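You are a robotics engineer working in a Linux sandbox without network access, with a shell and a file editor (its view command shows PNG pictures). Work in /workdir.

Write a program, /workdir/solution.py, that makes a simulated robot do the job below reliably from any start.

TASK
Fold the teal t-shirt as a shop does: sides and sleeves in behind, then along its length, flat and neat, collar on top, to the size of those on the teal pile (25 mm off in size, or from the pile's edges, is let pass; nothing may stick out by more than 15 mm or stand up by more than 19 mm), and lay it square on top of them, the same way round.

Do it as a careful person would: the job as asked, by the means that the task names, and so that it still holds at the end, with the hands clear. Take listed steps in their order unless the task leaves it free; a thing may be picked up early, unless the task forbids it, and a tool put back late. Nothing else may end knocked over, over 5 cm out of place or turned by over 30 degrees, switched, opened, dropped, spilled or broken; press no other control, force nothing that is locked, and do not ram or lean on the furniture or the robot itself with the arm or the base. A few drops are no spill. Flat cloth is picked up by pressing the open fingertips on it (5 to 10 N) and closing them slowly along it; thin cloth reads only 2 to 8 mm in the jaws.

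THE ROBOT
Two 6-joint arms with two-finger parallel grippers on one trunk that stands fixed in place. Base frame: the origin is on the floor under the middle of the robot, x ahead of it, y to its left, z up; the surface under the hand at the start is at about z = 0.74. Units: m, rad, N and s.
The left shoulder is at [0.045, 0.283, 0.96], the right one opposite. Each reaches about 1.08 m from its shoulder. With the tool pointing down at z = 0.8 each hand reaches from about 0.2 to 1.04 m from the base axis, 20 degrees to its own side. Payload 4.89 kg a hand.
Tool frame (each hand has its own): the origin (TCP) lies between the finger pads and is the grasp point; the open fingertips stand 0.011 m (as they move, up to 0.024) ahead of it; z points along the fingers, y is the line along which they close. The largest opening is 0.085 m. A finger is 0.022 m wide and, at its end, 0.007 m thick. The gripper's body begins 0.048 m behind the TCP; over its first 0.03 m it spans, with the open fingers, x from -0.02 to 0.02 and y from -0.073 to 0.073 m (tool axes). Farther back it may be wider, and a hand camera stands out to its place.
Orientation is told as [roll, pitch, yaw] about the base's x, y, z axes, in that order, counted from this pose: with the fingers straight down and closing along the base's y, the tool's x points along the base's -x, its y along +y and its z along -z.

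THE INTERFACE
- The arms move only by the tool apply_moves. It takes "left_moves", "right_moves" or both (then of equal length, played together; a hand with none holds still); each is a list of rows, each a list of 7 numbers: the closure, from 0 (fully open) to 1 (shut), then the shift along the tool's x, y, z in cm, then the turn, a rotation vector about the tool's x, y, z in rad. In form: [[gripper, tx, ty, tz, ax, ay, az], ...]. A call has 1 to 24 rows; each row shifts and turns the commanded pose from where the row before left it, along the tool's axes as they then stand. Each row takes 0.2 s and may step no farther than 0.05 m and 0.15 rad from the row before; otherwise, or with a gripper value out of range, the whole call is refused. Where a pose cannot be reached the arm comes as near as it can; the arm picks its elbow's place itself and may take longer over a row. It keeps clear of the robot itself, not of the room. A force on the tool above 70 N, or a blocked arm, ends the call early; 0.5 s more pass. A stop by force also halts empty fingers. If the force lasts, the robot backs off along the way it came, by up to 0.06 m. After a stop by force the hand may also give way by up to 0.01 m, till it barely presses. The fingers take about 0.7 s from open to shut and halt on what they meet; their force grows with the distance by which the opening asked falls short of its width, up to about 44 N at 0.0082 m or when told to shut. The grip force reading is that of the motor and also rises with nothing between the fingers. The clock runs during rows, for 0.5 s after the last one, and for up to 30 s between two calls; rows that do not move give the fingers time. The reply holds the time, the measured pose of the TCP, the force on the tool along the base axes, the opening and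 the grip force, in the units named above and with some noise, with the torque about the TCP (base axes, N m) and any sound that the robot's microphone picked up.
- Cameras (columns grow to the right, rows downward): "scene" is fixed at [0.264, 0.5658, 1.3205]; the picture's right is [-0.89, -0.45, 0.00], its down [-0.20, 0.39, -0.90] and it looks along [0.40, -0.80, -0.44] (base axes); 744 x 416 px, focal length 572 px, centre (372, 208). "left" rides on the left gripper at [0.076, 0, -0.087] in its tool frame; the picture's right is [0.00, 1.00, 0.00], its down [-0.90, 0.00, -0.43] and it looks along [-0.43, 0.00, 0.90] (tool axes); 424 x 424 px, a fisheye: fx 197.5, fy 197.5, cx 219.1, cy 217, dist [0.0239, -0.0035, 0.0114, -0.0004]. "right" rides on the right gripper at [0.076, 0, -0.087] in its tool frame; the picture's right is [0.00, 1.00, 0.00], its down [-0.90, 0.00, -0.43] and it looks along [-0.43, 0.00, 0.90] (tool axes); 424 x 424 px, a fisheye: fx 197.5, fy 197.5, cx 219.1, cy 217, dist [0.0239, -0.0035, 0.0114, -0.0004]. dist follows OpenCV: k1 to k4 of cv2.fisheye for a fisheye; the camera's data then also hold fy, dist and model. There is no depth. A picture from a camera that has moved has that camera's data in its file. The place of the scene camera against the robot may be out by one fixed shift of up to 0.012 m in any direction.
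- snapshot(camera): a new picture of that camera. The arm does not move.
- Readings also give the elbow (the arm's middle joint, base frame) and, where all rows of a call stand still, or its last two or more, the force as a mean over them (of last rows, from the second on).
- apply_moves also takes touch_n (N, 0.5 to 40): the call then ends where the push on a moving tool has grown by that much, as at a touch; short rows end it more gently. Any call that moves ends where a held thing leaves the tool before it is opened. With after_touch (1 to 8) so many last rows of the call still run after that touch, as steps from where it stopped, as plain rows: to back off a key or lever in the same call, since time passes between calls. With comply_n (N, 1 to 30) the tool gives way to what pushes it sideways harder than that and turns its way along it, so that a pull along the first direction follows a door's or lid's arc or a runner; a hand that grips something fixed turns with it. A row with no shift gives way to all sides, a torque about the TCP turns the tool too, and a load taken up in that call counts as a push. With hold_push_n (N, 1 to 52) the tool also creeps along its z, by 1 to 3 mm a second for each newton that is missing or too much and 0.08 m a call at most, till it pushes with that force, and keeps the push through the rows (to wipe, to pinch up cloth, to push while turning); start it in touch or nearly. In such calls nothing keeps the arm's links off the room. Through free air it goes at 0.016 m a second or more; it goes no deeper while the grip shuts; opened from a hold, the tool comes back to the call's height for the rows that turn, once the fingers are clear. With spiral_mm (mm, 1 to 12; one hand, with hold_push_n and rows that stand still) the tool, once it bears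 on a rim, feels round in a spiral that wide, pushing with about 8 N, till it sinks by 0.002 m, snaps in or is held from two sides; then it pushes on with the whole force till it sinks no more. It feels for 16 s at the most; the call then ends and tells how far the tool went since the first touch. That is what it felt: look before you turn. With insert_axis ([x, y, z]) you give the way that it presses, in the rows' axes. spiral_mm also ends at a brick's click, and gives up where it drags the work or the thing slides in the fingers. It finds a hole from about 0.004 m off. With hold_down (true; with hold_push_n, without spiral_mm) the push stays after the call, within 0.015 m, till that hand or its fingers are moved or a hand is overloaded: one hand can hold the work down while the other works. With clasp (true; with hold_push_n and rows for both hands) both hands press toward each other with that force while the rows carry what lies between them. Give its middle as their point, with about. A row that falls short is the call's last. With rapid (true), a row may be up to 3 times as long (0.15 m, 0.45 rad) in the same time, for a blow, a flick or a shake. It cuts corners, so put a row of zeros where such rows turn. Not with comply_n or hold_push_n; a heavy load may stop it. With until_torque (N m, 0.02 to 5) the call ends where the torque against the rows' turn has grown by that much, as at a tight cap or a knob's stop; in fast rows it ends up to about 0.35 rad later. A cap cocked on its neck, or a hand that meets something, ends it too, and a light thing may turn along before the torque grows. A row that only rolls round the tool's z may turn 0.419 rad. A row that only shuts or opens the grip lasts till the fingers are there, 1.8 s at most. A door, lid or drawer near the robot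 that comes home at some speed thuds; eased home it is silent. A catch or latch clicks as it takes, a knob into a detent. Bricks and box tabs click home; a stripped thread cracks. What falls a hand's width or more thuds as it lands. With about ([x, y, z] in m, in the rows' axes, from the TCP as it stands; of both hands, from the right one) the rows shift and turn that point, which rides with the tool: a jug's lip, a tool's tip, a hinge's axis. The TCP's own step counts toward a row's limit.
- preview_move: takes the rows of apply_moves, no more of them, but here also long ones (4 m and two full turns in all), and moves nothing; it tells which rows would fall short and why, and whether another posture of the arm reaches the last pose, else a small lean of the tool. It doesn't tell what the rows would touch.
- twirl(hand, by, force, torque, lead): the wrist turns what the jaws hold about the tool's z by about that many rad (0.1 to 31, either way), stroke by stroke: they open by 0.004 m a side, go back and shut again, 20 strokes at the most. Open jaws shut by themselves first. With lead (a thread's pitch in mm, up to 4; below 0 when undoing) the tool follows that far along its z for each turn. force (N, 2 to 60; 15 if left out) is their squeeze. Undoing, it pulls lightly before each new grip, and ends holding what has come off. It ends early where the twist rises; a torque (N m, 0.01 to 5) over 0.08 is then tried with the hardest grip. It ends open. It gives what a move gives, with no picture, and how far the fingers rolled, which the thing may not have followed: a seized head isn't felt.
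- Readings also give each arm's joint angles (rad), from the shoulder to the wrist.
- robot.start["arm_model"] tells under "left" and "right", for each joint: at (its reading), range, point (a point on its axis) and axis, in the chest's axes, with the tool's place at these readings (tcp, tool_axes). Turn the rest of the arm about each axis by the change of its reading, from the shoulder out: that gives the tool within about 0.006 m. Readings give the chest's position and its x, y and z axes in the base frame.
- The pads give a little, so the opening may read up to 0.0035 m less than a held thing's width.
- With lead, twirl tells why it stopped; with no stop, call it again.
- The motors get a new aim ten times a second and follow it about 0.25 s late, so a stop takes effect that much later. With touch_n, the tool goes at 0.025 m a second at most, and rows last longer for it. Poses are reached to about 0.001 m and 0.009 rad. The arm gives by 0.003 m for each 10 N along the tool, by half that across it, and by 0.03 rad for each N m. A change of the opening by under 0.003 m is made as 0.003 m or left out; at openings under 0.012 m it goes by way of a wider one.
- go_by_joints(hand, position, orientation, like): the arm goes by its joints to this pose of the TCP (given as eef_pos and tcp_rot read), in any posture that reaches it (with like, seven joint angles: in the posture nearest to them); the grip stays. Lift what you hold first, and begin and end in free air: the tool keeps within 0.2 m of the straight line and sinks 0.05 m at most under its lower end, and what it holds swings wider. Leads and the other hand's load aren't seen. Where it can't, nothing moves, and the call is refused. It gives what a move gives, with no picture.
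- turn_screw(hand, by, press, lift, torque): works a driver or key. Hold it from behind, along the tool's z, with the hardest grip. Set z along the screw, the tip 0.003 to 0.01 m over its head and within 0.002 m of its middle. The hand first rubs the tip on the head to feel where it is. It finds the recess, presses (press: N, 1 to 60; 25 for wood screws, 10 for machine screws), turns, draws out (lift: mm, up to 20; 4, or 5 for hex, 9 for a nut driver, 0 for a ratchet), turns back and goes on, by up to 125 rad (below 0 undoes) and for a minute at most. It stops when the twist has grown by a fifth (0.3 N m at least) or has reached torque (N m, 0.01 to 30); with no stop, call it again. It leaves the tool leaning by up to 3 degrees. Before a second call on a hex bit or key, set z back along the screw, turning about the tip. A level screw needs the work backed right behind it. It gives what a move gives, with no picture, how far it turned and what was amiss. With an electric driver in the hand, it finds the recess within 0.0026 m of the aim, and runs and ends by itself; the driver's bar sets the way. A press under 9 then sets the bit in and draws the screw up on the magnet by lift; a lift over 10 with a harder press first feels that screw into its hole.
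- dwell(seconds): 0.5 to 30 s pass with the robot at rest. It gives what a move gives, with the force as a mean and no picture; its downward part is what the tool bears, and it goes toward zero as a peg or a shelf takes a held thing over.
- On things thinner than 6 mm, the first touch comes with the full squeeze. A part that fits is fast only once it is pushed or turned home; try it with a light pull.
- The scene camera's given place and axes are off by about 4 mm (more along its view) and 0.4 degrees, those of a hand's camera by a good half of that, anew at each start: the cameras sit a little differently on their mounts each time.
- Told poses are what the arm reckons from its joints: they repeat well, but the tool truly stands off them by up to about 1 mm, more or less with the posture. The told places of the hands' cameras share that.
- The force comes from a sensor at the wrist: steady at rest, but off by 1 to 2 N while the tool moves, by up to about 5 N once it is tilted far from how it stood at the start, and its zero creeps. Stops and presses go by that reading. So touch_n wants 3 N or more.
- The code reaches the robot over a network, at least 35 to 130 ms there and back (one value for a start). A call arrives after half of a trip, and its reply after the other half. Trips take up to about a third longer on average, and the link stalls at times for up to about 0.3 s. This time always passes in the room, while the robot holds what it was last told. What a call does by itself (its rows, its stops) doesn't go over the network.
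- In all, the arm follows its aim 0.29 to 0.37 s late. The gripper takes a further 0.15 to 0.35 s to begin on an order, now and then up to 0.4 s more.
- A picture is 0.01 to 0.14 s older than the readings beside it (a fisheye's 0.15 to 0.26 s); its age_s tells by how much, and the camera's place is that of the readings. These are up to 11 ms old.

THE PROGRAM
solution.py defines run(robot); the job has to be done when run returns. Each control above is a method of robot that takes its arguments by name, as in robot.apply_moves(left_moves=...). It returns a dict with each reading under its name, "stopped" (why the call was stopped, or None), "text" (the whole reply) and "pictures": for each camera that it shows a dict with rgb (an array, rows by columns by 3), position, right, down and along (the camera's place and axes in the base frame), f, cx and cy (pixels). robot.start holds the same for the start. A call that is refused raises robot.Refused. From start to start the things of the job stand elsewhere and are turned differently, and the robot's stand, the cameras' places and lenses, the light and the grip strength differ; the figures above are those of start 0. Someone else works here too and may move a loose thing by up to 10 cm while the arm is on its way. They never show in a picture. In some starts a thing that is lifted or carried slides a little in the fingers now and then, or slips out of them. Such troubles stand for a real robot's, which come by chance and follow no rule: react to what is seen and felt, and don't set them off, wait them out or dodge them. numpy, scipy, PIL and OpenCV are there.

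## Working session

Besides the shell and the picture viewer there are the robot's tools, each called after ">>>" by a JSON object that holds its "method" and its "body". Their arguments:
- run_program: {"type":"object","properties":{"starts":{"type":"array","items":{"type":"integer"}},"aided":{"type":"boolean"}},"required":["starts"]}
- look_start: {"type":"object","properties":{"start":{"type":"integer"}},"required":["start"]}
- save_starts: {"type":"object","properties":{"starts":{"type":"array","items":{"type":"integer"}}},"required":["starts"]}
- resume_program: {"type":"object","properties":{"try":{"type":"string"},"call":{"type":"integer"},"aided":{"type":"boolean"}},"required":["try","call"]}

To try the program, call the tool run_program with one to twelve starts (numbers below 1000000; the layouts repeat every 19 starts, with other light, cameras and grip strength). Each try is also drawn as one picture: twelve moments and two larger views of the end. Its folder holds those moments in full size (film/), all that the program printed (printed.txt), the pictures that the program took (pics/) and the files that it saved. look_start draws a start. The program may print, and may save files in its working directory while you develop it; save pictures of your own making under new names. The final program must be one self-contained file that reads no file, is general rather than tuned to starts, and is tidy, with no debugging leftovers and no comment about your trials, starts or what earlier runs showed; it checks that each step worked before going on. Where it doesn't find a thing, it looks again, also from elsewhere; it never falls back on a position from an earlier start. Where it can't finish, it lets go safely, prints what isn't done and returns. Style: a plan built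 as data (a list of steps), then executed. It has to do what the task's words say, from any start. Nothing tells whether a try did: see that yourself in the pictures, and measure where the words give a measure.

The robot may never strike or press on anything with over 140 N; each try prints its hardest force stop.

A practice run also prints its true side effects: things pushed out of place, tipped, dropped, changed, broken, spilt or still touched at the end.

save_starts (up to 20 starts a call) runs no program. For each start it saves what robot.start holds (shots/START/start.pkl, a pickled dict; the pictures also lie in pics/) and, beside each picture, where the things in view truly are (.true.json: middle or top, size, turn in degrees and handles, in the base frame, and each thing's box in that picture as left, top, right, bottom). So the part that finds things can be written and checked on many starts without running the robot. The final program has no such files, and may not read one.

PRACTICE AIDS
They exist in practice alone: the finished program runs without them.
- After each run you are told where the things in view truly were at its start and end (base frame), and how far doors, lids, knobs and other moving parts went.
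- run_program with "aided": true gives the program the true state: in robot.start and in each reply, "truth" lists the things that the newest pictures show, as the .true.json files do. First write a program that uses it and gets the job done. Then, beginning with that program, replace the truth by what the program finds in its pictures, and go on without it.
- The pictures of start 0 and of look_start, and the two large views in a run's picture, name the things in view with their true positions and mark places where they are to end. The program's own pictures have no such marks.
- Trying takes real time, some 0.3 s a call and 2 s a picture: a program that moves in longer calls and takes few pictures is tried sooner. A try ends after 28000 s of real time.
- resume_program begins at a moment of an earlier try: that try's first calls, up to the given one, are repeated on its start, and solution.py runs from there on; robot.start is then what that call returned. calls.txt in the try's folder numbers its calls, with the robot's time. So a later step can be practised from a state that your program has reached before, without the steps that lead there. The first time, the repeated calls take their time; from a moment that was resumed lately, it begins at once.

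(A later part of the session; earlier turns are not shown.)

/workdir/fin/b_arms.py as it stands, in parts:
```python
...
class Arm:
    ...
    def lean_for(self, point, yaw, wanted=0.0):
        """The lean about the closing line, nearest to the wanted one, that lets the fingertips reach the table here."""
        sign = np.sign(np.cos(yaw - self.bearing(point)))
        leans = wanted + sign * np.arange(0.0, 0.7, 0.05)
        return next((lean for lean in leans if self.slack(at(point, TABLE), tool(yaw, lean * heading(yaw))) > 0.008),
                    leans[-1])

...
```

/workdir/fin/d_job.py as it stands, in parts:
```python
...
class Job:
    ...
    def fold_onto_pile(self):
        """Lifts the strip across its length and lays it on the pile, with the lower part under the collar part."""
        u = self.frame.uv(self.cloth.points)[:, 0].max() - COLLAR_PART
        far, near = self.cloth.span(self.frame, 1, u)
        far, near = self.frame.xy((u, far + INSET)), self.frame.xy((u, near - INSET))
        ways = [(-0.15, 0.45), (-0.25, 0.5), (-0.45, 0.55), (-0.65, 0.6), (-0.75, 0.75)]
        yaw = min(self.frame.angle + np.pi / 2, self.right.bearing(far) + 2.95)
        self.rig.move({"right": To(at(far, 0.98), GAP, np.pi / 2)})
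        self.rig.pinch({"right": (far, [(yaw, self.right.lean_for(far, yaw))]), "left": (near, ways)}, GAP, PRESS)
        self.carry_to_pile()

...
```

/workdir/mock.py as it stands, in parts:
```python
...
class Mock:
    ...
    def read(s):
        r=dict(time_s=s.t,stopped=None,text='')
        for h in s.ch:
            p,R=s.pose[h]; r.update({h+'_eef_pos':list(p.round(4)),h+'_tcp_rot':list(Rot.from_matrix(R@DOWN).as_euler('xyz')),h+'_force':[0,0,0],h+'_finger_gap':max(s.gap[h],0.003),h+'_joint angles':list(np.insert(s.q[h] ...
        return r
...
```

```bash
cd /workdir && cat fin/dev.py fin/x1.py fin/x2.py
```

```text
# ================================================================ development only
import pickle, time, traceback
T0 = time.time(); DEV = dict(tag='', limit=340)
def log(*a):
    with open('log.txt', 'a') as f: print('[%d]' % (time.time() - T0), *a, file=f)
def rnd(v): return [round(float(x), 3) for x in v]
class Abort(Exception): pass
_play = Rig.play
def play(self, *legs, **options):
    t0 = self.reading['time_s']; ok = _play(self, *legs, **options); r = self.reading
    log('%5.1f dt %.1f' % (r['time_s'], r['time_s'] - t0), *[(h[0], rnd(self.arms[h].tip), r[h + '_force'], r[h + '_finger_gap']) for h in HANDS if any(h in l for l in legs)],
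        '' if ok else 'NOT ARRIVED ' + str([l[:150] for l in r['text'].split('\n') if 'reach' in l or 'stopped' in l]))
    return ok
Rig.play = play
_look = Rig.look
def look(self, name, *legs):
    v = _look(self, name, *legs); r = DEV['snap']; T = {}
    for x in r.get('truth', []):
        if x['name'] not in T or x.get('top_z', 0) > T[x['name']].get('top_z', 0): T[x['name']] = x
    t = T.get('teal t-shirt', {})
    with open('shots.pkl', 'ab') as f: pickle.dump((DEV['tag'], v.picture, T, {h: (a.pos, a.gap) for h, a in self.arms.items()}), f)
    log('  SNAP', DEV['tag'], name, t.get('own_corners'), t.get('neck'), t.get('top_z')); DEV['truth'] = T
    return v
Rig.look = look
_reaches = Rig.reaches
def reaches(self, *legs):
    ok = _reaches(self, *legs)
    if not ok: log('  preview refused')
    return ok
Rig.reaches = reaches
_find = Cloth.find
def find(self, *a, **k):
    f, s = _find(self, *a, **k); log('  fit %.2f' % s, rnd(f.origin), round(f.angle, 2)); return f, s
Cloth.find = find
_edge = Cloth.edge
def edge(self, *a, **k):
    f, s = _edge(self, *a, **k); log('  edge misfit %.3f' % s, rnd(f.origin), round(f.angle, 3)); return f, s
Cloth.edge = edge
def stereo(job, tag, x, y, z):
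    keep = DEV['tag']; DEV['tag'] = 'st_' + tag
    for dx, dy in ((-0.03, -0.08), (0.03, 0), (-0.03, 0.08)): job.rig.look('right', dict(right=To((x + dx, y + dy, z), OPEN, 0.), left=LEFT_AWAY))
    DEV['tag'] = keep
def fr(f): return f and rnd([*f.origin, f.angle])
AFTER = {}
def wrapped(step):
    def do(job):
        DEV['tag'] = step.do.__name__; log('STEP', DEV['tag'], job.rig.reading['time_s'])
        if job.rig.reading['time_s'] - DEV['t0'] > DEV['limit']: raise Abort
        try: step.do(job)
        except Setback as e: log('SETBACK', e); raise
        finally:
            if 'tray' in DEV['tag'] or 'basket' in DEV['tag'] or 'result' in DEV['tag']:
                log('  seen tray', fr(job.tray), 'pile', fr(job.pile), 'basket', fr(job.basket), 'truth', [(k[:6], x['centre'], x.get('yaw')) for k, x in DEV.get('truth', {}).items() if k in ('uniform tray', 'folded teal t-shirt', 'laundry basket')])
            if DEV['tag'] == 'see_strip': log('  widths', rnd(getattr(job, 'widths', [])))
        AFTER.get(step.do.__name__, lambda job: None)(job)
    do.__name__ = step.do.__name__
    return do
_run = run
def run(robot):
    global PLAN, MOST_SETBACKS
    MOST_SETBACKS = 4; DEV['t0'] = robot.start['time_s']
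    bx = [t['centre'] for t in robot.start.get('truth', []) if t['name'] == 'laundry basket']
    key = tuple(round(v * 100) for v in robot.start['left_eef_pos'][:2] + robot.start['right_eef_pos'][:2])
    configure(robot, key)
    class Proxy:
        def __getattr__(s, n): return getattr(real, n)
        def snapshot(s, **k): DEV['snap'] = real.snapshot(**k); return DEV['snap']
    real = robot; robot = Proxy()
    table = {s.do: wrapped(s) for s in PLAN}
    PLAN = [Step(s.what, table[s.do], table.get(s.back_to, table[s.do])) for s in PLAN]
    try: _run(robot)
    except Abort: log('ABORT'); print('aborted')
    except Exception: log(traceback.format_exc()); print(traceback.format_exc()[-400:])
STARTS = [(63,22,57,-22),(54,25,57,-33),(56,21,58,-31),(61,29,51,-23),(54,14,66,-36),(54,14,63,-36),(53,17,51,-23),(59,15,65,-28),(54,16,69,-41),(53,17,51,-23),(58,23,63,-32),(62,19,68,-39),(56,25,52,-21),(54,15,53,-19),(58,14,61,-35),(61,18,66,-38),(57,19,61,-21),(62,30,63,-34),(60,28,59,-23)]
def which(key): return int(np.argmin(norm(np.array(STARTS) - key)))
def configure(robot, key):
    k = which(key); v = [dict(), dict(INSET=0.05), dict(GAP=0.08), dict(GAP=0.05, PRESS=13.), dict(INSET=0.04, INWARD=0.3), dict(INSET=0.05, STRIP_WIDTH=0.245, DRAG=0.08)][k % 6]
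    globals().update(v); log('variant', k, v)
    def done(job): stereo(job, 'done', job.pile.origin[0] + 0.06, job.pile.origin[1], 1.08); raise Abort
    AFTER['see_result'] = done
def configure(robot, key):
    global KEEP, INWARD
    job = Job(robot); rig = job.rig; job.pile = Frame((0.52, -0.06), 0.)
    rig.move(dict(left=To((0.6, 0.2, 1.1), 0.065), right=To((0.93, -0.3, 1.0), 0.065, np.pi / 2)))
    def pre(*legs):
        kept = {name: dict(vars(arm)) for name, arm in rig.arms.items()}
        parts = [rig.rows(leg, whole=True) for leg in legs]
        for name, arm in rig.arms.items(): vars(arm).update(kept[name])
        t = robot.preview_move(**{name + "_moves": [part[name][0] for part in parts] for name in HANDS})['text']
        return 'ok' if 'fall short' not in t else t.replace('\n', ' ')[:150]
    for c, D in ((0.885, 0.16), (0.885, 0.135), (0.885, 0.115)):
        far, near = np.array([c + D / 2, -0.265]), np.array([c - D / 2, -0.265]); yaw = min(np.pi, job.right.bearing(far) + 2.95); rl = job.right.lean_for(far, yaw)
        for ly, ll in [(-0.15, 0.45), (-0.25, 0.5), (-0.45, 0.55), (-0.65, 0.6), (-0.75, 0.75)]:
            leg = lambda z, g=0.065: dict(left=To(at(near, z), g, ly, ll * heading(ly), z < 0.8), right=To(at(far, z), g, yaw, rl * heading(yaw), z < 0.8))
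            r = pre(leg(0.82), leg(0.78), leg(0.743)); log(D, ly, ll, rl, r)
            if r == 'ok':
                kept = {name: dict(vars(arm)) for name, arm in rig.arms.items()}; rig.rows(leg(0.743, 0.)); bar = Bar(rig)
                for name, arm in rig.arms.items(): vars(arm).update(kept[name])
                for KEEP, INWARD in ((1., 0.1), (1., 0.), (0.5, 0.2), (0.4, 0.), (1., 0.3)):
                    L = job.pile_legs(bar); end = [bar.to((0.335, -0.06), 0.813, keep=KEEP, inward=INWARD), bar.to((0.335, -0.06), 0.87, keep=KEEP, inward=INWARD)]
                    log('    ', KEEP, INWARD, pre(leg(0.82), leg(0.743, 0.), *L, *end))
                KEEP, INWARD = 1., 0.1
                for lean in (0.2, 0.4): log('    lean', lean, pre(leg(0.82), leg(0.743, 0.), *job.pile_legs(bar)[:-1], bar.to((0.375, -0.06), 0.805, lean=lean, keep=1., inward=0.1)))
                break
    DEV['limit'] = -1
```

```bash
cd /workdir && sed -i 's/bearing(far) + 2.95/bearing(far) + 2.85/' fin/d_job.py fin/x2.py && ./mk x2
```

```text
(no output)
```

>>> {"method": "run_program", "body": {"starts": [0], "aided": true}}

```text
start 0: the program ran to its end; ended at 5 s after 28 calls; force stops 0; side effects: none; picture: runs/025_start0/film.png
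truly, at the start (base frame, m): teal t-shirt middle [0.603, -0.038, 0.788], its own corners (two of the hem, then the upper outer ends) [[0.612, -0.132, 0.748], [0.584, -0.027, 0.746], [0.734, -0.118, 0.756], [0.544, -0.108, 0.745]], the middle of its top edge [0.636, 0.073, 0.748], 12% lying open; laundry basket middle [0.626, -0.03, 0.782], turned -90.0 degrees
truly, at the end (base frame, m): teal t-shirt middle [0.603, -0.038, 0.788], its own corners (two of the hem, then the upper outer ends) [[0.612, -0.132, 0.748], [0.584, -0.027, 0.746], [0.734, -0.118, 0.756], [0.544, -0.108, 0.745]], the middle of its top edge [0.636, 0.073, 0.748], 12% lying open; laundry basket middle [0.626, -0.03, 0.782], turned -90.0 degrees
aborted
```

```bash
cd /workdir && cat runs/025_start0/log.txt | cut -c1-260
```

```text
[3]   2.6 dt 2.6 ('l', [0.6, 0.2, 1.1], [0.0, 0.2, -0.2], 0.0651) ('r', [0.93, -0.3, 1.0], [0.5, 0.4, -0.2], 0.0651) 
[4] 0.16 -0.15 0.45 -0.05 ok
[5]      1.0 0.1 ok
[5]      1.0 0.0 ok
[6]      0.5 0.2 ok
[7]      0.4 0.0 ok
[7]      1.0 0.3 ok
[8]     lean 0.2 ok
[9]     lean 0.4 ok
[9] 0.135 -0.15 0.45 0.0 left hand would fall short: row 2, 3 (row 2: joint 3 at its end (1 is at the shoulder); short by 0.013 m and 0.052 rad; no clear posture reaches the l
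[9] 0.135 -0.25 0.5 0.0 ok
[10]      1.0 0.1 ok
[11]      1.0 0.0 ok
[11]      0.5 0.2 ok
[12]      0.4 0.0 ok
[12]      1.0 0.3 ok
[13]     lean 0.2 ok
[14]     lean 0.4 ok
[14] 0.115 -0.15 0.45 0.0 left hand would fall short: row 2, 3 (row 2: joint 3 at its end (1 is at the shoulder); short by 0.017 m and 0.087 rad; no clear posture reaches the l
[14] 0.115 -0.25 0.5 0.0 left hand would fall short: row 2, 3 (row 2: joint 3 at its end (1 is at the shoulder); short by 0.005 m and 0.017 rad; no clear posture reaches the l
[14] 0.115 -0.45 0.55 0.0 ok
[15]      1.0 0.1 ok
[16]      1.0 0.0 ok
[16]      0.5 0.2 ok
[17]      0.4 0.0 ok
[18]      1.0 0.3 ok
[19]     lean 0.2 ok
[20]     lean 0.4 ok
[20] STEP survey 0.0
[20] ABORT
```

```bash
cd /workdir && python3 - <<'E'
import re
s=open('fin/d_job.py').read()
s=s.replace("ways = [(-0.15, 0.45), (-0.25, 0.5), (-0.45, 0.55), (-0.65, 0.6), (-0.75, 0.75)]",
"ways = [(yaw, self.left.lean_for(near, yaw, 0.45)) for yaw in (-0.15, -0.3, -0.45, -0.6, -0.75)]")
open('fin/d_job.py','w').write(s)
E
./mk x1 && python3 dry.py 6 2>&1 | tail -30 | cut -c1-220; cat h.py; cat g.py; python3 h.py 023 done
```

```text
== start 6
fold_onto_pile t 141.4  [] 0 near 0.142 (5, ((0.81), (-0.25), (0.84)), ((0.95), (-0.25), (0.84)))
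fold_onto_pile t 143.3  [] 0 near 0.143 (0, ((0.81), (-0.25), (0.76)), ((0.95), (-0.25), (0.75)))
fold_onto_pile t 148.8  [] 0 near 0.130 (8, ((0.8), (-0.21), (1.06)), ((0.94), (-0.24), (1.06)))
fold_onto_pile t 151.5  [] 0 near 0.154 (0, ((0.62), (0.02), (0.99)), ((0.62), (-0.13), (0.99)))
fold_onto_pile t 152.4  [] 0 near 0.154 (0, ((0.39), (0.02), (0.82)), ((0.39), (-0.13), (0.83)))
fold_onto_pile t 153.9  [] 0 near 0.154 (1, ((0.36), (0.02), (0.83)), ((0.36), (-0.13), (0.84)))
aborted
end 159.90000000000003
"""h.py RUN tags [starts]: ortho + height maps"""
import sys,glob; from w import *
run=sys.argv[1]; ims=[]
for d in sorted(glob.glob(f'runs/{run}_start*'),key=lambda s:int(s.split('start')[1])):
    k=d.split('start')[1]
    if len(sys.argv)>3 and sys.argv[3]!='.' and k not in sys.argv[3].split(','): continue
    for tag in sys.argv[2].split(','):
        S=get(d[5:],'st_'+tag)
        for i in range(0,len(S)-2,3):
            pics=[p for p,_ in S[i:i+3]]; T=S[i+1][1]; q=T.get('teal t-shirt')
            strip=tag.startswith('strip'); z0=0.74 if strip else 0.783; res=0.0013
            c=np.array(pics[1]['position'][:2])
            box=(0.68,1.08,-0.62,0.15) if strip else (c[0]-0.26,c[0]+0.26,c[1]-0.24,c[1]+0.24)
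            if strip: res=0.002
            H=height(pics,box,res,np.arange(0.734,0.80 if strip else 0.87,0.002)); o=ortho(pics[1],z0+(0.01 if strip else 0.015),*box,res); f=o.astype(int)
            m=cv2.morphologyEx((f[...,0]<0.8*f[...,1]).astype('u1'),cv2.MORPH_CLOSE,np.ones((15,15)))>0
            cm=cv2.applyColorMap(np.clip((H-z0)/0.06*255,0,255).astype('u1'),cv2.COLORMAP_JET)[:,:,::-1]*m[...,None]
            e=cv2.erode(m.astype('u1'),np.ones((21,21)))>0
            cm=lab(cm,'0-60 med %.0f p95 %.0f'%tuple(1000*(np.percentile(H[e],[50,95])-z0))); o=lab(o,k+' '+tag+(' top %.0f'%(1000*(q['top_z']-z0)) if q else ''))
            px=lambda c:(int((box[3]-c[1])/res),int((box[1]-c[0])/res))
            if q:
                for j,c in enumerate(q['own_corners']+[q['neck']]): cv2.putText(o,'hHsSn'[j],(px(c)[0]-4,px(c)[1]+4),0,0.45,(255,255,0) if j<2 else (255,0,255),1)
            P=T.get('folded teal t-shirt')
            if P and not strip:
                a=np.radians(P['yaw']+90); R=np.array([[np.cos(a),np.sin(a)],[-np.sin(a),np.cos(a)]]); B=np.array([px(np.array(P['centre'][:2])+np.array(s)*(0.186,0.143)@R) for s in ((1,1),(1,-1),(-1,-1),(-1,1))])
                for im in (o,cm): cv2.polylines(im,[B],True,(255,0,0),1)
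            ims+=[o,cm]
tile(ims,4)
"""g.py RUN tags [starts] : grid of orthos, one row per start"""
import sys,glob; from w import *
run=sys.argv[1]; tags=sys.argv[2].split(','); ims=[]; cols=int(sys.argv[4]) if len(sys.argv)>4 else 6
for d in sorted(glob.glob(f'runs/{run}_start*'),key=lambda s:int(s.split('start')[1])):
    k=d.split('start')[1]
    if len(sys.argv)>3 and sys.argv[3]!='.' and k not in sys.argv[3].split(','): continue
    for t,p,T,_ in load(d):
        if t in tags:
            box=(0.3,1.12,-0.66,0.2); res=0.0027; o=lab(ortho(p,0.748,*box,res),k+' '+t.replace('see_','')); q=T.get('teal t-shirt')
            if q:
                for j,c in enumerate(q['own_corners']+[q['neck']]): cv2.putText(o,'hHsSn'[j],(int((box[3]-c[1])/res)-4,int((box[1]-c[0])/res)+4),0,0.45,(255,255,0) if j<2 else (255,0,255),1)
            ims.append(o)
tile(ims,cols)
```

View /workdir/tmp/a.png

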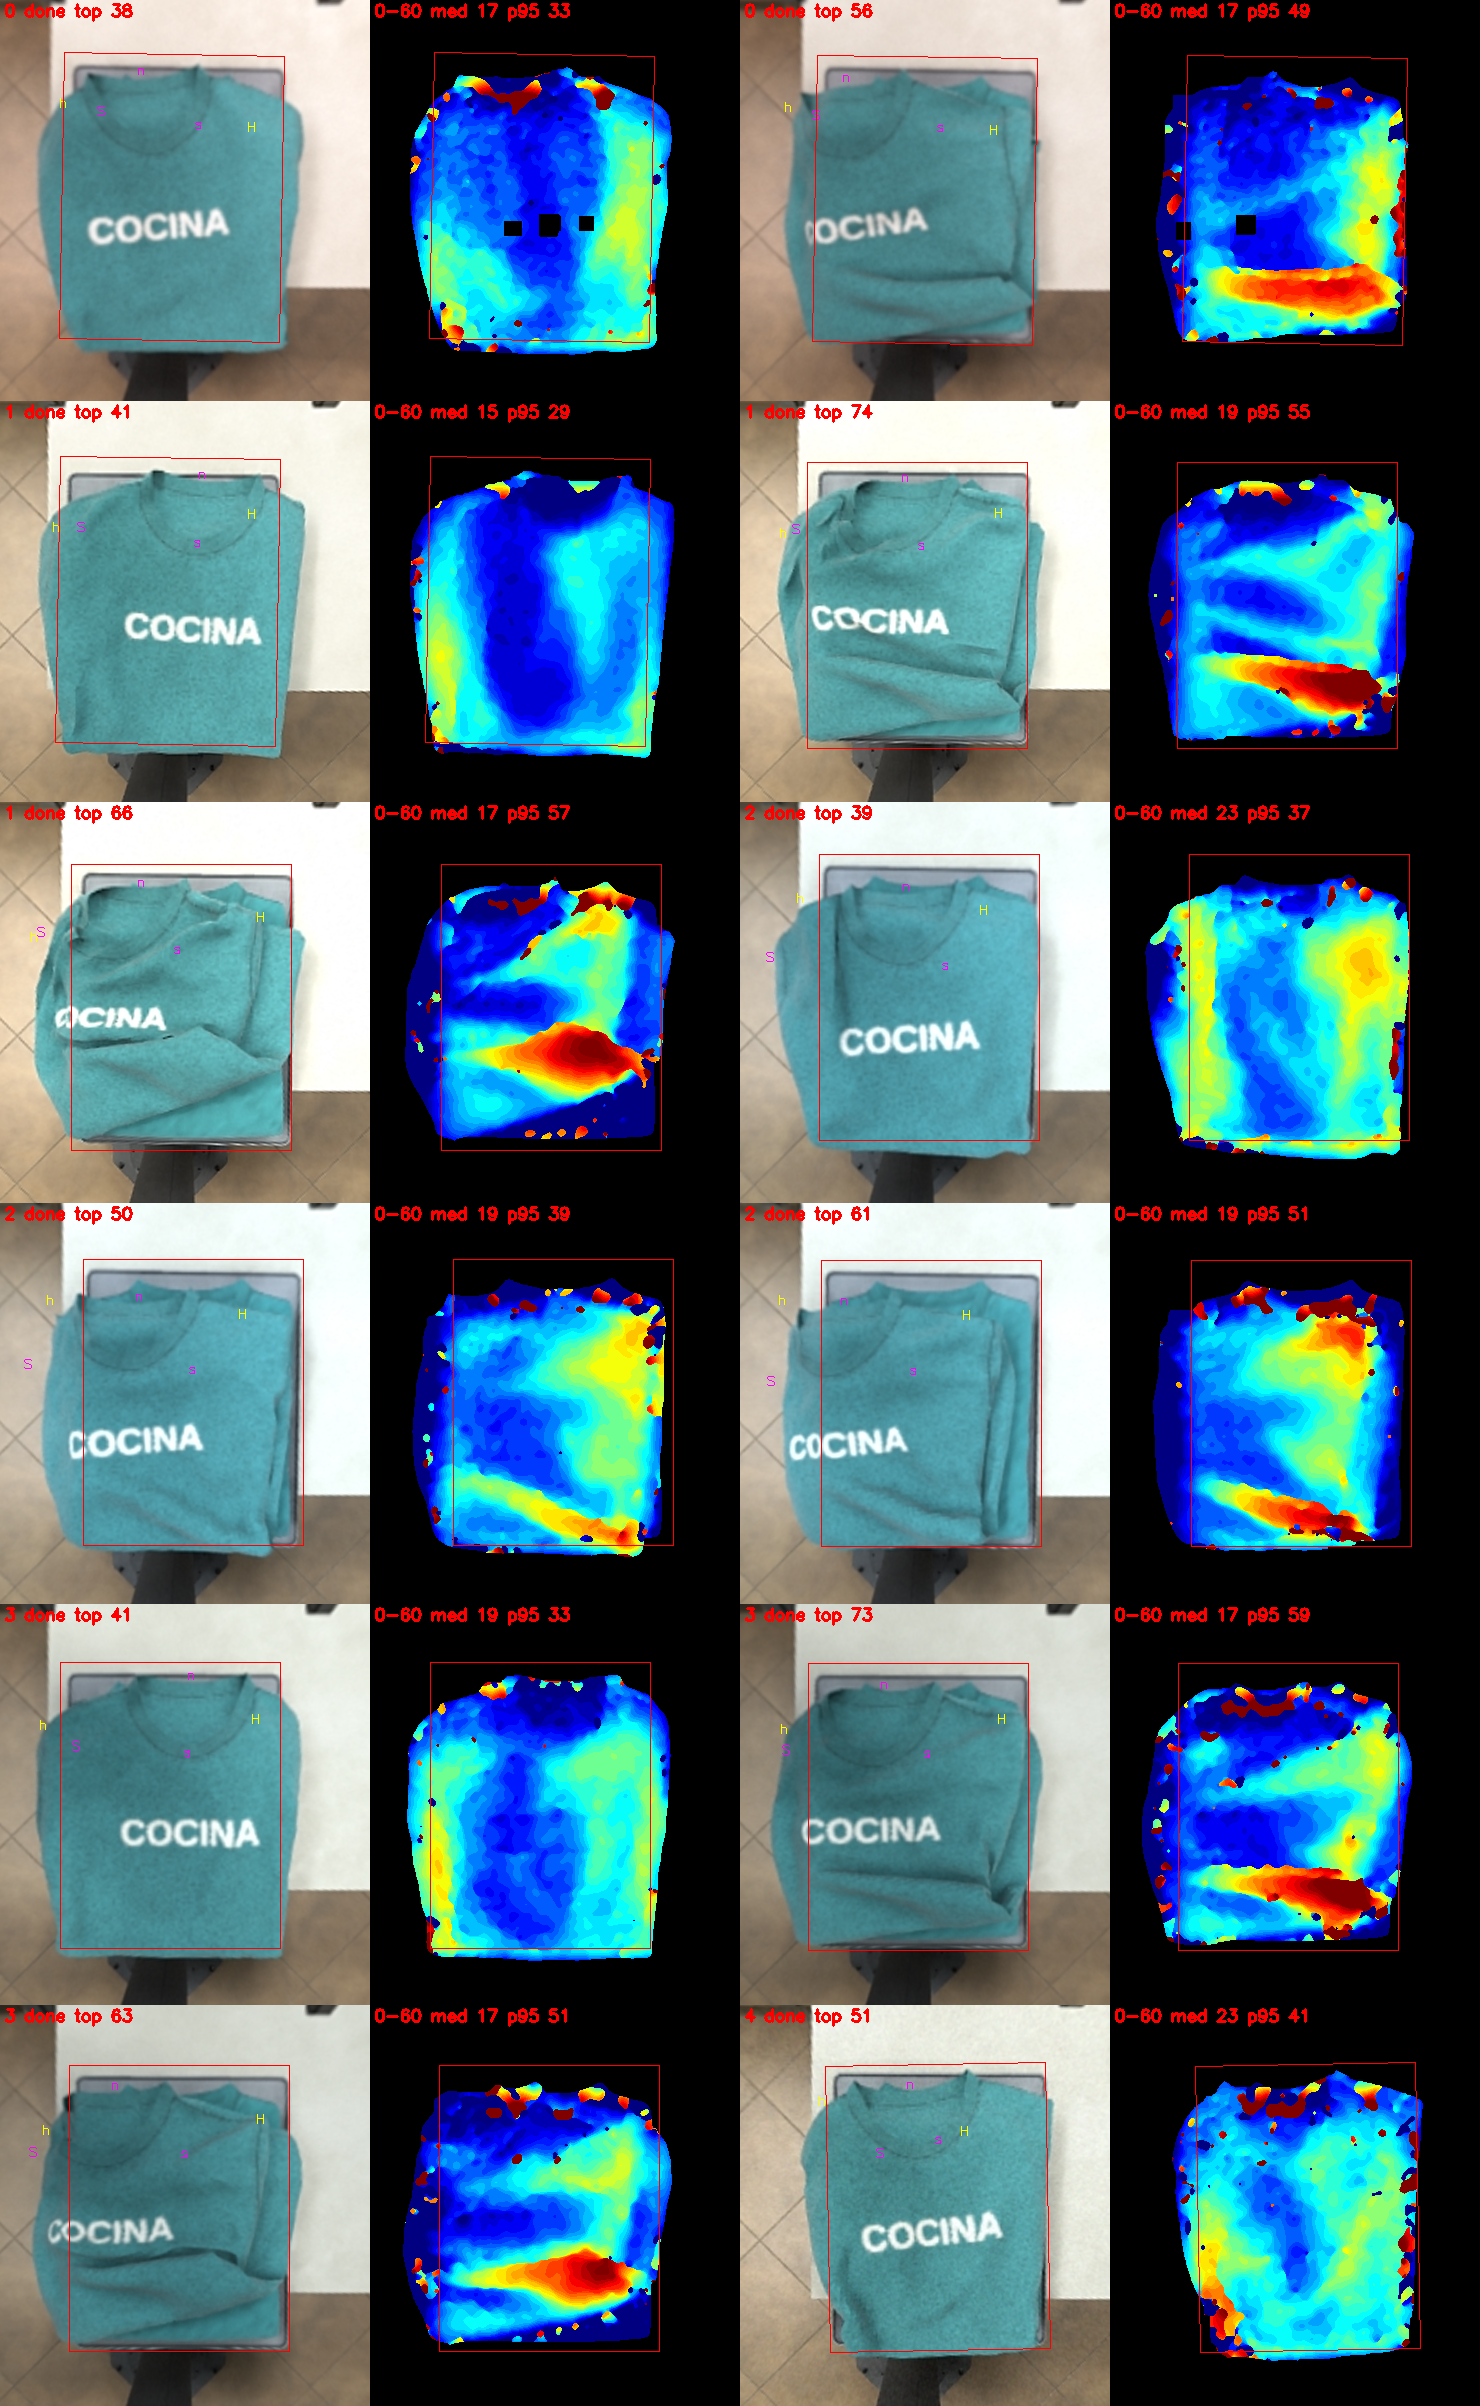

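>>> {"method": "run_program", "body": {"starts": [0,1,2,3,4,5], "aided": true}}

```text
start 0: the program ran to its end; ended at 224 s after 106 calls; force stops 0; side effects: pile tray was pushed out of place; uniform basket was pushed out of place; picture: runs/026_start0/film.png
truly, at the start (base frame, m): teal t-shirt middle [0.603, -0.038, 0.788], its own corners (two of the hem, then the upper outer ends) [[0.612, -0.132, 0.748], [0.584, -0.027, 0.746], [0.734, -0.118, 0.756], [0.544, -0.108, 0.745]], the middle of its top edge [0.636, 0.073, 0.748], 12% lying open; laundry basket middle [0.626, -0.03, 0.782], turned -90.0 degrees
truly, at the end (base frame, m): teal t-shirt middle [0.511, -0.068, 0.796], its own corners (two of the hem, then the upper outer ends) [[0.658, 0.007, 0.79], [0.647, -0.112, 0.798], [0.616, -0.061, 0.788], [0.611, -0.03, 0.803]], the middle of its top edge [0.699, -0.078, 0.785], 29% lying open; folded teal t-shirt middle [0.52, -0.062, 0.773], turned -90.0 degrees; folded teal t-shirt middle [0.53, -0.065, 0.753], turned -91.0 degrees; uniform tray middle [0.517, -0.062, 0.745], turned -90.0 degrees
truly, parts that move: brown carton left top flap turns from 90 (shut) to 0 (open) degrees: 0 at the start, 0 to 0 on the way, 0 at the end; label roll turns from 0 (shut) to 360 (open) degrees: 0 at the start, 0 to 0 on the way, 0 at the end
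aborted

start 1: the program ran to its end; ended at 227 s after 112 calls; force stops 0; side effects: uniform basket was pushed out of place; pile tray was pushed out of place; picture: runs/026_start1/film.png
truly, at the start (base frame, m): teal t-shirt middle [0.601, -0.038, 0.788], its own corners (two of the hem, then the upper outer ends) [[0.621, -0.131, 0.748], [0.581, -0.03, 0.745], [0.74, -0.102, 0.756], [0.55, -0.114, 0.745]], the middle of its top edge [0.62, 0.076, 0.748], 12% lying open; laundry basket middle [0.623, -0.028, 0.782], turned -83.0 degrees
truly, at the end (base frame, m): teal t-shirt middle [0.519, -0.063, 0.797], its own corners (two of the hem, then the upper outer ends) [[0.663, 0.027, 0.795], [0.643, -0.107, 0.787], [0.615, -0.04, 0.793], [0.613, -0.073, 0.809]], the middle of its top edge [0.709, -0.06, 0.785], 29% lying open; folded teal t-shirt middle [0.526, -0.062, 0.773], turned -90.0 degrees; folded teal t-shirt middle [0.536, -0.064, 0.753], turned -91.0 degrees; uniform tray middle [0.525, -0.061, 0.745], turned -90.0 degrees
truly, parts that move: label roll turns from 0 (shut) to 360 (open) degrees: 0 at the start, 0 to 0 on the way, 0 at the end
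aborted

start 2: the program ran to its end; ended at 228 s after 112 calls; force stops 0; side effects: pile tray was pushed out of place; uniform basket was pushed out of place; picture: runs/026_start2/film.png
truly, at the start (base frame, m): teal t-shirt middle [0.535, -0.02, 0.788], its own corners (two of the hem, then the upper outer ends) [[0.543, -0.114, 0.748], [0.516, -0.009, 0.746], [0.665, -0.101, 0.756], [0.475, -0.089, 0.745]], the middle of its top edge [0.568, 0.091, 0.748], 12% lying open; laundry basket middle [0.558, -0.012, 0.782], turned -90.0 degrees
truly, at the end (base frame, m): teal t-shirt middle [0.519, -0.061, 0.797], its own corners (two of the hem, then the upper outer ends) [[0.687, 0.047, 0.793], [0.668, -0.088, 0.796], [0.611, -0.052, 0.792], [0.59, -0.028, 0.808]], the middle of its top edge [0.692, -0.045, 0.785], 28% lying open; folded teal t-shirt middle [0.534, -0.062, 0.773], turned -90.0 degrees; folded teal t-shirt middle [0.543, -0.065, 0.753], turned -91.0 degrees; uniform tray middle [0.531, -0.063, 0.745], turned -91.0 degrees
truly, parts that move: label roll turns from 0 (shut) to 360 (open) degrees: 0 at the start, 0 to 0 on the way, 0 at the end
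aborted

start 3: the program ran to its end; ended at 236 s after 117 calls; force stops 0; side effects: pile tray was pushed out of place; uniform basket was pushed out of place; picture: runs/026_start3/film.png
truly, at the start (base frame, m): teal t-shirt middle [0.602, -0.025, 0.788], its own corners (two of the hem, then the upper outer ends) [[0.597, -0.119, 0.748], [0.585, -0.012, 0.746], [0.719, -0.124, 0.756], [0.533, -0.085, 0.745]], the middle of its top edge [0.652, 0.08, 0.748], 12% lying open; laundry basket middle [0.626, -0.02, 0.782], turned -99.0 degrees
truly, at the end (base frame, m): teal t-shirt middle [0.528, -0.061, 0.797], its own corners (two of the hem, then the upper outer ends) [[0.672, 0.039, 0.792], [0.671, -0.12, 0.797], [0.63, -0.04, 0.793], [0.618, -0.059, 0.808]], the middle of its top edge [0.707, -0.057, 0.785], 28% lying open; folded teal t-shirt middle [0.534, -0.06, 0.773], turned -90.0 degrees; folded teal t-shirt middle [0.543, -0.063, 0.753], turned -91.0 degrees; uniform tray middle [0.53, -0.062, 0.745], turned -91.0 degrees
truly, parts that move: label roll turns from 0 (shut) to 360 (open) degrees: 0 at the start, 0 to 0 on the way, 0 at the end
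aborted

start 4: the program ran to its end; ended at 214 s after 106 calls; force stops 0; side effects: uniform basket was pushed out of place; pile tray was pushed out of place; picture: runs/026_start4/film.png
truly, at the start (base frame, m): teal t-shirt middle [0.558, -0.039, 0.788], its own corners (two of the hem, then the upper outer ends) [[0.57, -0.133, 0.748], [0.539, -0.029, 0.746], [0.691, -0.114, 0.756], [0.501, -0.111, 0.745]], the middle of its top edge [0.587, 0.073, 0.748], 12% lying open; laundry basket middle [0.58, -0.03, 0.782], turned -88.0 degrees
truly, at the end (base frame, m): teal t-shirt middle [0.524, -0.059, 0.797], its own corners (two of the hem, then the upper outer ends) [[0.671, 0.037, 0.795], [0.677, -0.132, 0.788], [0.618, -0.074, 0.791], [0.606, -0.042, 0.795]], the middle of its top edge [0.705, -0.049, 0.785], 28% lying open; folded teal t-shirt middle [0.531, -0.059, 0.773], turned -90.0 degrees; folded teal t-shirt middle [0.541, -0.061, 0.753], turned -91.0 degrees; uniform tray middle [0.528, -0.061, 0.745], turned -90.0 degrees
truly, parts that move: label roll turns from 0 (shut) to 360 (open) degrees: 0 at the start, 0 to 0 on the way, 0 at the end
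aborted

start 5: the program ran to its end; ended at 229 s after 112 calls; force stops 0; side effects: uniform basket was pushed out of place; pile tray was pushed out of place; picture: runs/026_start5/film.png
truly, at the start (base frame, m): teal t-shirt middle [0.595, -0.037, 0.788], its own corners (two of the hem, then the upper outer ends) [[0.606, -0.131, 0.748], [0.576, -0.027, 0.746], [0.727, -0.114, 0.756], [0.537, -0.108, 0.745]], the middle of its top edge [0.625, 0.075, 0.748], 12% lying open; laundry basket middle [0.617, -0.028, 0.782], turned -89.0 degrees
truly, at the end (base frame, m): teal t-shirt middle [0.546, -0.057, 0.798], its own corners (two of the hem, then the upper outer ends) [[0.7, 0.053, 0.793], [0.694, -0.107, 0.79], [0.634, -0.031, 0.788], [0.616, -0.075, 0.802]], the middle of its top edge [0.719, -0.044, 0.785], 27% lying open; folded teal t-shirt middle [0.548, -0.06, 0.773], turned -90.0 degrees; folded teal t-shirt middle [0.557, -0.063, 0.753], turned -91.0 degrees; uniform tray middle [0.545, -0.06, 0.745], turned -91.0 degrees
truly, parts that move: label roll turns from 0 (shut) to 360 (open) degrees: 0 at the start, 0 to 0 on the way, 0 at the end
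aborted
```

```bash
cd /workdir; python3 h.py 026 done; for k in 0 1 2 3 4 5; do echo "== $k"; grep -E "variant|SETBACK|NOT ARR|refused|widths" runs/026_start$k/log.txt | cut -c1-250; sed -n '/STEP fold_onto_pile/,/STEP see_result/p' runs/026_start$k/log.txt | cut -c1-200; done
```

```text
== 0
[0] variant 0 {}
[754]  45.2 dt 2.6 ('r', [0.581, -0.112, 0.743], [0.3, -0.1, 1.8], 0.05) NOT ARRIVED ["stopped in row 4 (right hand): the force on the tool changed by as much as was asked; the commanded pose now lies on the row's line, as far along as t"]
[1234]  63.3 dt 2.5 ('l', [0.66, -0.029, 0.745], [-0.1, 0.7, 2.0], 0.0505) NOT ARRIVED ["stopped in row 4 (left hand): the force on the tool changed by as much as was asked; the commanded pose now lies on the row's line, as far along as th"]
[2008]  98.7 dt 3.2 ('l', [0.62, 0.083, 1.339], [-0.4, -3.9, -1.1], 0.0032) ('r', [0.621, -0.604, 1.339], [0.6, 4.5, -1.1], 0.0027) NOT ARRIVED ["stopped in row 7 (right hand): the force on the tool changed by as much as was asked; the commanded pose
[2368] 121.3 dt 1.9 ('l', [0.602, 0.035, 1.42], [-0.3, -3.7, -1.7], 0.0035) ('r', [0.599, -0.414, 1.419], [0.1, 4.9, -0.7], 0.0032) NOT ARRIVED ["stopped in row 4 (left hand): the force on the tool changed by as much as was asked; the commanded pose 
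[3101]   widths [0.256, 0.256, 0.256, 0.254, 0.256, 0.256, 0.258, 0.258, 0.258, 0.258, 0.258, 0.258, 0.258, 0.258, 0.256, 0.256, 0.256, 0.256, 0.256, 0.258, 0.258, 0.258, 0.258, 0.26, 0.26, 0.256]
[3128] STEP fold_onto_pile 192.5
[3130] 194.3 dt 1.8 ('r', [0.938, -0.276, 0.98], [0.9, 1.6, 0.4], 0.0651) 
[3152] 197.3 dt 3.0 ('l', [0.8, -0.274, 0.745], [-0.9, -0.4, 1.4], 0.0656) ('r', [0.938, -0.276, 0.74], [-0.6, -0.9, 6.6], 0.0656) 
[3304] 204.8 dt 7.5 ('l', [0.8, -0.274, 0.742], [-0.1, 0.0, 4.4], 0.0067) ('r', [0.938, -0.276, 0.739], [-0.1, 0.7, 9.1], 0.0065) 
[3464] 214.2 dt 9.4 ('l', [0.368, 0.003, 0.805], [2.3, -0.8, 0.6], 0.0065) ('r', [0.37, -0.138, 0.805], [1.4, 1.1, 1.1], 0.0065) 
[3478] 215.5 dt 1.3 ('l', [0.368, 0.003, 0.805], [1.2, -0.7, -0.4], 0.0243) ('r', [0.37, -0.138, 0.805], [0.1, 0.9, 0.0], 0.0251) 
[3492] 217.0 dt 1.5 ('l', [0.34, 0.015, 0.869], [0.8, -0.5, -1.0], 0.0243) ('r', [0.34, -0.14, 0.873], [0.2, 0.8, -0.4], 0.0251) 
[3492] STEP see_result 217.0
== 1
[0] variant 1 {'INSET': 0.05}
[760]  55.6 dt 2.6 ('r', [0.589, -0.106, 0.743], [-0.1, -0.1, 2.4], 0.05) NOT ARRIVED ["stopped in row 4 (right hand): the force on the tool changed by as much as was asked; the commanded pose now lies on the row's line, as far along as t"]
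[1224]  73.8 dt 2.5 ('l', [0.723, -0.047, 0.746], [0.4, 0.5, 2.6], 0.0504) NOT ARRIVED ["stopped in row 4 (left hand): the force on the tool changed by as much as was asked; the commanded pose now lies on the row's line, as far along as th"]
[1450]  82.2 dt 3.5 ('l', [0.62, 0.108, 1.339], [-0.5, -4.2, -1.4], 0.0036) ('r', [0.62, -0.63, 1.339], [-0.8, 3.3, -0.7], 0.0043) NOT ARRIVED ["stopped in row 7 (left hand): the force on the tool changed by as much as was asked; the commanded pose n
[2270] 128.5 dt 2.0 ('l', [0.603, 0.035, 1.417], [-1.0, -5.6, -1.5], 0.004) ('r', [0.601, -0.417, 1.42], [-0.6, 4.0, -0.3], 0.0036) NOT ARRIVED ["stopped in row 4 (left hand): the force on the tool changed by as much as was asked; the commanded pose 
[2961]   widths [0.254, 0.254, 0.254, 0.252, 0.252, 0.252, 0.25, 0.248, 0.246, 0.248, 0.25, 0.248, 0.25, 0.252, 0.252, 0.252, 0.25, 0.252, 0.25, 0.252, 0.252, 0.252, 0.254, 0.258, 0.258, 0.256]
[2987] STEP fold_onto_pile 198.4
[2990] 200.1 dt 1.7 ('r', [0.962, -0.264, 0.98], [-0.2, -0.3, 0.5], 0.0652) 
[3014] 203.2 dt 3.1 ('l', [0.81, -0.261, 0.745], [-2.0, 0.1, 8.7], 0.0659) ('r', [0.962, -0.264, 0.74], [-1.3, -0.5, 7.9], 0.0659) 
[3107] 206.5 dt 3.3 ('l', [0.81, -0.261, 0.744], [-0.1, -2.1, 7.2], 0.0068) ('r', [0.962, -0.264, 0.739], [-1.0, 1.6, 8.6], 0.0072) 
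[3304] 214.8 dt 8.3 ('l', [0.378, 0.009, 0.805], [0.8, -4.3, 1.7], 0.0065) ('r', [0.38, -0.146, 0.805], [0.8, 0.8, 0.5], 0.0068) 
[3334] 216.6 dt 1.8 ('l', [0.378, 0.009, 0.805], [-1.5, -4.2, -1.6], 0.0256) ('r', [0.38, -0.146, 0.805], [-0.2, 0.2, 0.1], 0.0248) 
[3358] 218.3 dt 1.7 ('l', [0.349, 0.021, 0.869], [-1.7, -3.9, -2.2], 0.0256) ('r', [0.35, -0.148, 0.873], [-0.8, 0.3, -0.1], 0.0248) 
[3358] STEP see_result 218.3
== 2
[0] variant 2 {'GAP': 0.08}
[858]  57.9 dt 2.5 ('r', [0.559, -0.103, 0.743], [0.1, -0.4, 1.6], 0.05) NOT ARRIVED ["stopped in row 4 (right hand): the force on the tool changed by as much as was asked; the commanded pose now lies on the row's line, as far along as t"]
[1242]  72.1 dt 2.5 ('l', [0.7, -0.047, 0.743], [-0.4, 0.9, 1.9], 0.05) NOT ARRIVED ["stopped in row 4 (left hand): the force on the tool changed by as much as was asked; the commanded pose now lies on the row's line, as far along as th"]
[2309] 126.9 dt 2.0 ('l', [0.602, 0.036, 1.418], [-0.6, -2.7, -0.6], 0.0032) ('r', [0.6, -0.417, 1.42], [0.7, 3.4, -0.6], 0.0032) NOT ARRIVED ["stopped in row 4 (right hand): the force on the tool changed by as much as was asked; the commanded pose n
[3006]   widths [0.268, 0.268, 0.268, 0.266, 0.264, 0.262, 0.262, 0.26, 0.26, 0.26, 0.262, 0.262, 0.264, 0.262, 0.264, 0.264, 0.264, 0.264, 0.262, 0.262, 0.262, 0.262, 0.264, 0.264, 0.264, 0.264]
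[3033] STEP fold_onto_pile 198.3
[3036] 200.2 dt 1.9 ('r', [0.954, -0.252, 0.98], [0.5, -0.3, 0.0], 0.08) 
[3057] 203.2 dt 3.0 ('l', [0.812, -0.252, 0.744], [-1.2, 1.8, 10.2], 0.0812) ('r', [0.954, -0.252, 0.74], [-1.3, -0.3, 8.3], 0.0808) 
[3216] 210.7 dt 7.5 ('l', [0.812, -0.252, 0.745], [0.1, 1.5, 10.3], 0.0072) ('r', [0.954, -0.252, 0.74], [-0.6, 1.0, 8.7], 0.0064) 
[3374] 218.9 dt 8.2 ('l', [0.388, 0.013, 0.805], [1.2, -1.2, 1.8], 0.0072) ('r', [0.388, -0.132, 0.805], [1.4, 0.9, 0.9], 0.0064) 
[3395] 220.2 dt 1.3 ('l', [0.388, 0.013, 0.805], [-0.6, -0.7, -0.1], 0.0252) ('r', [0.388, -0.132, 0.805], [0.7, 0.5, 0.2], 0.0252) 
[3419] 221.7 dt 1.5 ('l', [0.359, 0.025, 0.87], [-0.4, -1.0, -1.3], 0.0252) ('r', [0.358, -0.134, 0.873], [0.4, -0.1, -0.2], 0.0252) 
[3419] STEP see_result 221.7
== 3
[0] variant 3 {'GAP': 0.05, 'PRESS': 13.0}
[728]  54.6 dt 2.5 ('r', [0.536, -0.113, 0.743], [-0.7, -0.2, 2.4], 0.05) NOT ARRIVED ["stopped in row 4 (right hand): the force on the tool changed by as much as was asked; the commanded pose now lies on the row's line, as far along as t"]
[2239] 130.6 dt 1.7 ('l', [0.602, 0.029, 1.417], [0.4, -3.5, -1.6], 0.0045) ('r', [0.601, -0.411, 1.42], [-0.2, 3.8, -1.2], 0.0027) NOT ARRIVED ["stopped in row 3 (left hand): the force on the tool changed by as much as was asked; the commanded pose 
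[2824]   widths [0.256, 0.258, 0.26, 0.26, 0.26, 0.26, 0.26, 0.258, 0.26, 0.258, 0.26, 0.256, 0.256, 0.258, 0.258, 0.256, 0.256, 0.256, 0.256, 0.256, 0.256, 0.256, 0.256, 0.254, 0.254, 0.254]
[2892] 202.6 dt 3.1 ('r', [0.802, -0.069, 0.748], [0.4, 0.2, 2.9], 0.0853) NOT ARRIVED ["stopped in row 3 (right hand): the force on the tool changed by as much as was asked; the commanded pose now lies on the row's line, as far along as t"]
[2926] STEP fold_onto_pile 205.8
[2930] 207.7 dt 1.9 ('r', [0.948, -0.266, 0.98], [0.3, 0.1, -0.6], 0.0505) 
[2950] 210.7 dt 3.0 ('l', [0.81, -0.265, 0.745], [0.0, 0.5, 7.0], 0.0508) ('r', [0.948, -0.266, 0.74], [-1.4, 0.0, 8.5], 0.0508) 
[3158] 218.3 dt 7.6 ('l', [0.81, -0.265, 0.743], [1.0, -1.5, 9.8], 0.0067) ('r', [0.948, -0.266, 0.739], [0.3, 0.5, 11.8], 0.0073) 
[3398] 226.5 dt 8.2 ('l', [0.375, 0.009, 0.805], [1.8, 0.4, 2.1], 0.0047) ('r', [0.376, -0.133, 0.805], [1.3, 0.8, 0.7], 0.0045) 
[3424] 228.1 dt 1.6 ('l', [0.375, 0.009, 0.805], [0.0, 0.4, 0.7], 0.0248) ('r', [0.376, -0.133, 0.805], [-0.1, 0.0, 0.1], 0.0255) 
[3445] 229.6 dt 1.5 ('l', [0.346, 0.02, 0.869], [0.7, 0.5, 0.6], 0.0248) ('r', [0.346, -0.135, 0.873], [0.2, -0.1, -0.4], 0.0255) 
[3445] STEP see_result 229.6
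== 4
[0] variant 4 {'INSET': 0.04, 'INWARD': 0.3}
[724]  46.8 dt 2.6 ('r', [0.58, -0.126, 0.743], [0.1, -0.2, 2.2], 0.0499) NOT ARRIVED ["stopped in row 4 (right hand): the force on the tool changed by as much as was asked; the commanded pose now lies on the row's line, as far along as t"]
[1171]  65.3 dt 2.5 ('l', [0.659, 0.006, 0.743], [0.1, -0.6, 2.5], 0.0504) NOT ARRIVED ["stopped in row 4 (left hand): the force on the tool changed by as much as was asked; the commanded pose now lies on the row's line, as far along as th"]
[2230] 120.5 dt 2.0 ('l', [0.602, 0.034, 1.417], [-0.9, -4.0, 0.4], 0.0033) ('r', [0.6, -0.417, 1.419], [0.6, 2.9, 0.2], 0.0033) NOT ARRIVED ["stopped in row 4 (left hand): the force on the tool changed by as much as was asked; the commanded pose now
[2931]   widths [0.254, 0.254, 0.254, 0.256, 0.256, 0.254, 0.252, 0.254, 0.256, 0.258, 0.258, 0.26, 0.26, 0.26, 0.26, 0.258, 0.258, 0.256, 0.254, 0.258, 0.256, 0.258, 0.256, 0.256, 0.256, 0.256]
[2954] STEP fold_onto_pile 187.9
[2956] 189.7 dt 1.8 ('r', [0.986, -0.255, 0.98], [0.7, -0.8, 1.3], 0.0651) 
[2979] 193.0 dt 3.3 ('l', [0.806, -0.25, 0.744], [-2.0, 1.3, 9.0], 0.0656) ('r', [0.986, -0.255, 0.741], [-0.5, -1.1, 5.5], 0.0656) 
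[3053] 195.9 dt 2.9 ('l', [0.806, -0.25, 0.744], [-1.3, 0.8, 9.2], 0.0059) ('r', [0.986, -0.255, 0.739], [-1.1, 0.0, 8.6], 0.0059) 
[3256] 204.3 dt 8.4 ('l', [0.384, 0.031, 0.805], [1.0, -2.4, 5.0], 0.0055) ('r', [0.384, -0.153, 0.805], [1.4, 1.7, 1.1], 0.0059) 
[3290] 206.2 dt 1.9 ('l', [0.384, 0.031, 0.805], [-1.5, -1.9, 1.2], 0.0249) ('r', [0.384, -0.153, 0.805], [0.9, 0.4, 0.6], 0.0249) 
[3313] 207.8 dt 1.6 ('l', [0.355, 0.044, 0.868], [-1.5, -2.0, 0.6], 0.0249) ('r', [0.354, -0.157, 0.873], [0.2, 0.4, 0.2], 0.0249) 
[3313] STEP see_result 207.8
== 5
[0] variant 5 {'INSET': 0.05, 'STRIP_WIDTH': 0.245, 'DRAG': 0.08}
[854]  59.2 dt 2.7 ('r', [0.544, -0.099, 0.743], [-0.3, -1.3, 1.3], 0.0499) NOT ARRIVED ["stopped in row 4 (right hand): the force on the tool changed by as much as was asked; the commanded pose now lies on the row's line, as far along as t"]
[1973] 107.0 dt 3.3 ('l', [0.621, 0.086, 1.339], [-0.7, -2.4, -0.4], 0.0041) ('r', [0.62, -0.605, 1.339], [-0.3, 2.6, -0.5], 0.0048) NOT ARRIVED ["stopped in row 7 (right hand): the force on the tool changed by as much as was asked; the commanded pos
[2338] 130.2 dt 1.9 ('l', [0.601, 0.036, 1.42], [-1.0, -2.7, 0.0], 0.0036) ('r', [0.601, -0.415, 1.42], [-0.2, 3.7, -1.0], 0.0031) NOT ARRIVED ["stopped in row 4 (left hand): the force on the tool changed by as much as was asked; the commanded pose n
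[3048]   widths [0.235, 0.234, 0.233, 0.233, 0.236, 0.237, 0.237, 0.239, 0.241, 0.239, 0.238, 0.238, 0.237, 0.237, 0.236, 0.235, 0.237, 0.237, 0.235, 0.237, 0.237, 0.239, 0.239, 0.239, 0.241, 0.241]
[3078] STEP fold_onto_pile 199.0
[3081] 200.7 dt 1.7 ('r', [0.97, -0.26, 0.98], [-0.5, 0.8, 0.3], 0.0653) 
[3104] 203.7 dt 3.0 ('l', [0.832, -0.254, 0.745], [-1.8, 2.5, 11.2], 0.066) ('r', [0.97, -0.26, 0.74], [-1.8, -1.0, 6.9], 0.066) 
[3273] 211.2 dt 7.5 ('l', [0.832, -0.253, 0.746], [-0.5, 1.2, 10.8], 0.0067) ('r', [0.97, -0.26, 0.74], [0.0, 1.8, 8.7], 0.0067) 
[3438] 219.7 dt 8.5 ('l', [0.4, 0.01, 0.805], [1.7, 0.4, 3.0], 0.0065) ('r', [0.402, -0.131, 0.805], [0.9, 0.0, 0.2], 0.0065) 
[3456] 221.2 dt 1.5 ('l', [0.4, 0.011, 0.805], [-0.5, 0.8, 1.8], 0.0245) ('r', [0.402, -0.131, 0.805], [0.1, -0.1, 0.2], 0.0257) 
[3469] 222.8 dt 1.6 ('l', [0.371, 0.024, 0.868], [0.0, 0.7, 1.0], 0.0245) ('r', [0.372, -0.133, 0.873], [-2.0, 0.5, -0.3], 0.0257) 
[3469] STEP see_result 222.8
```

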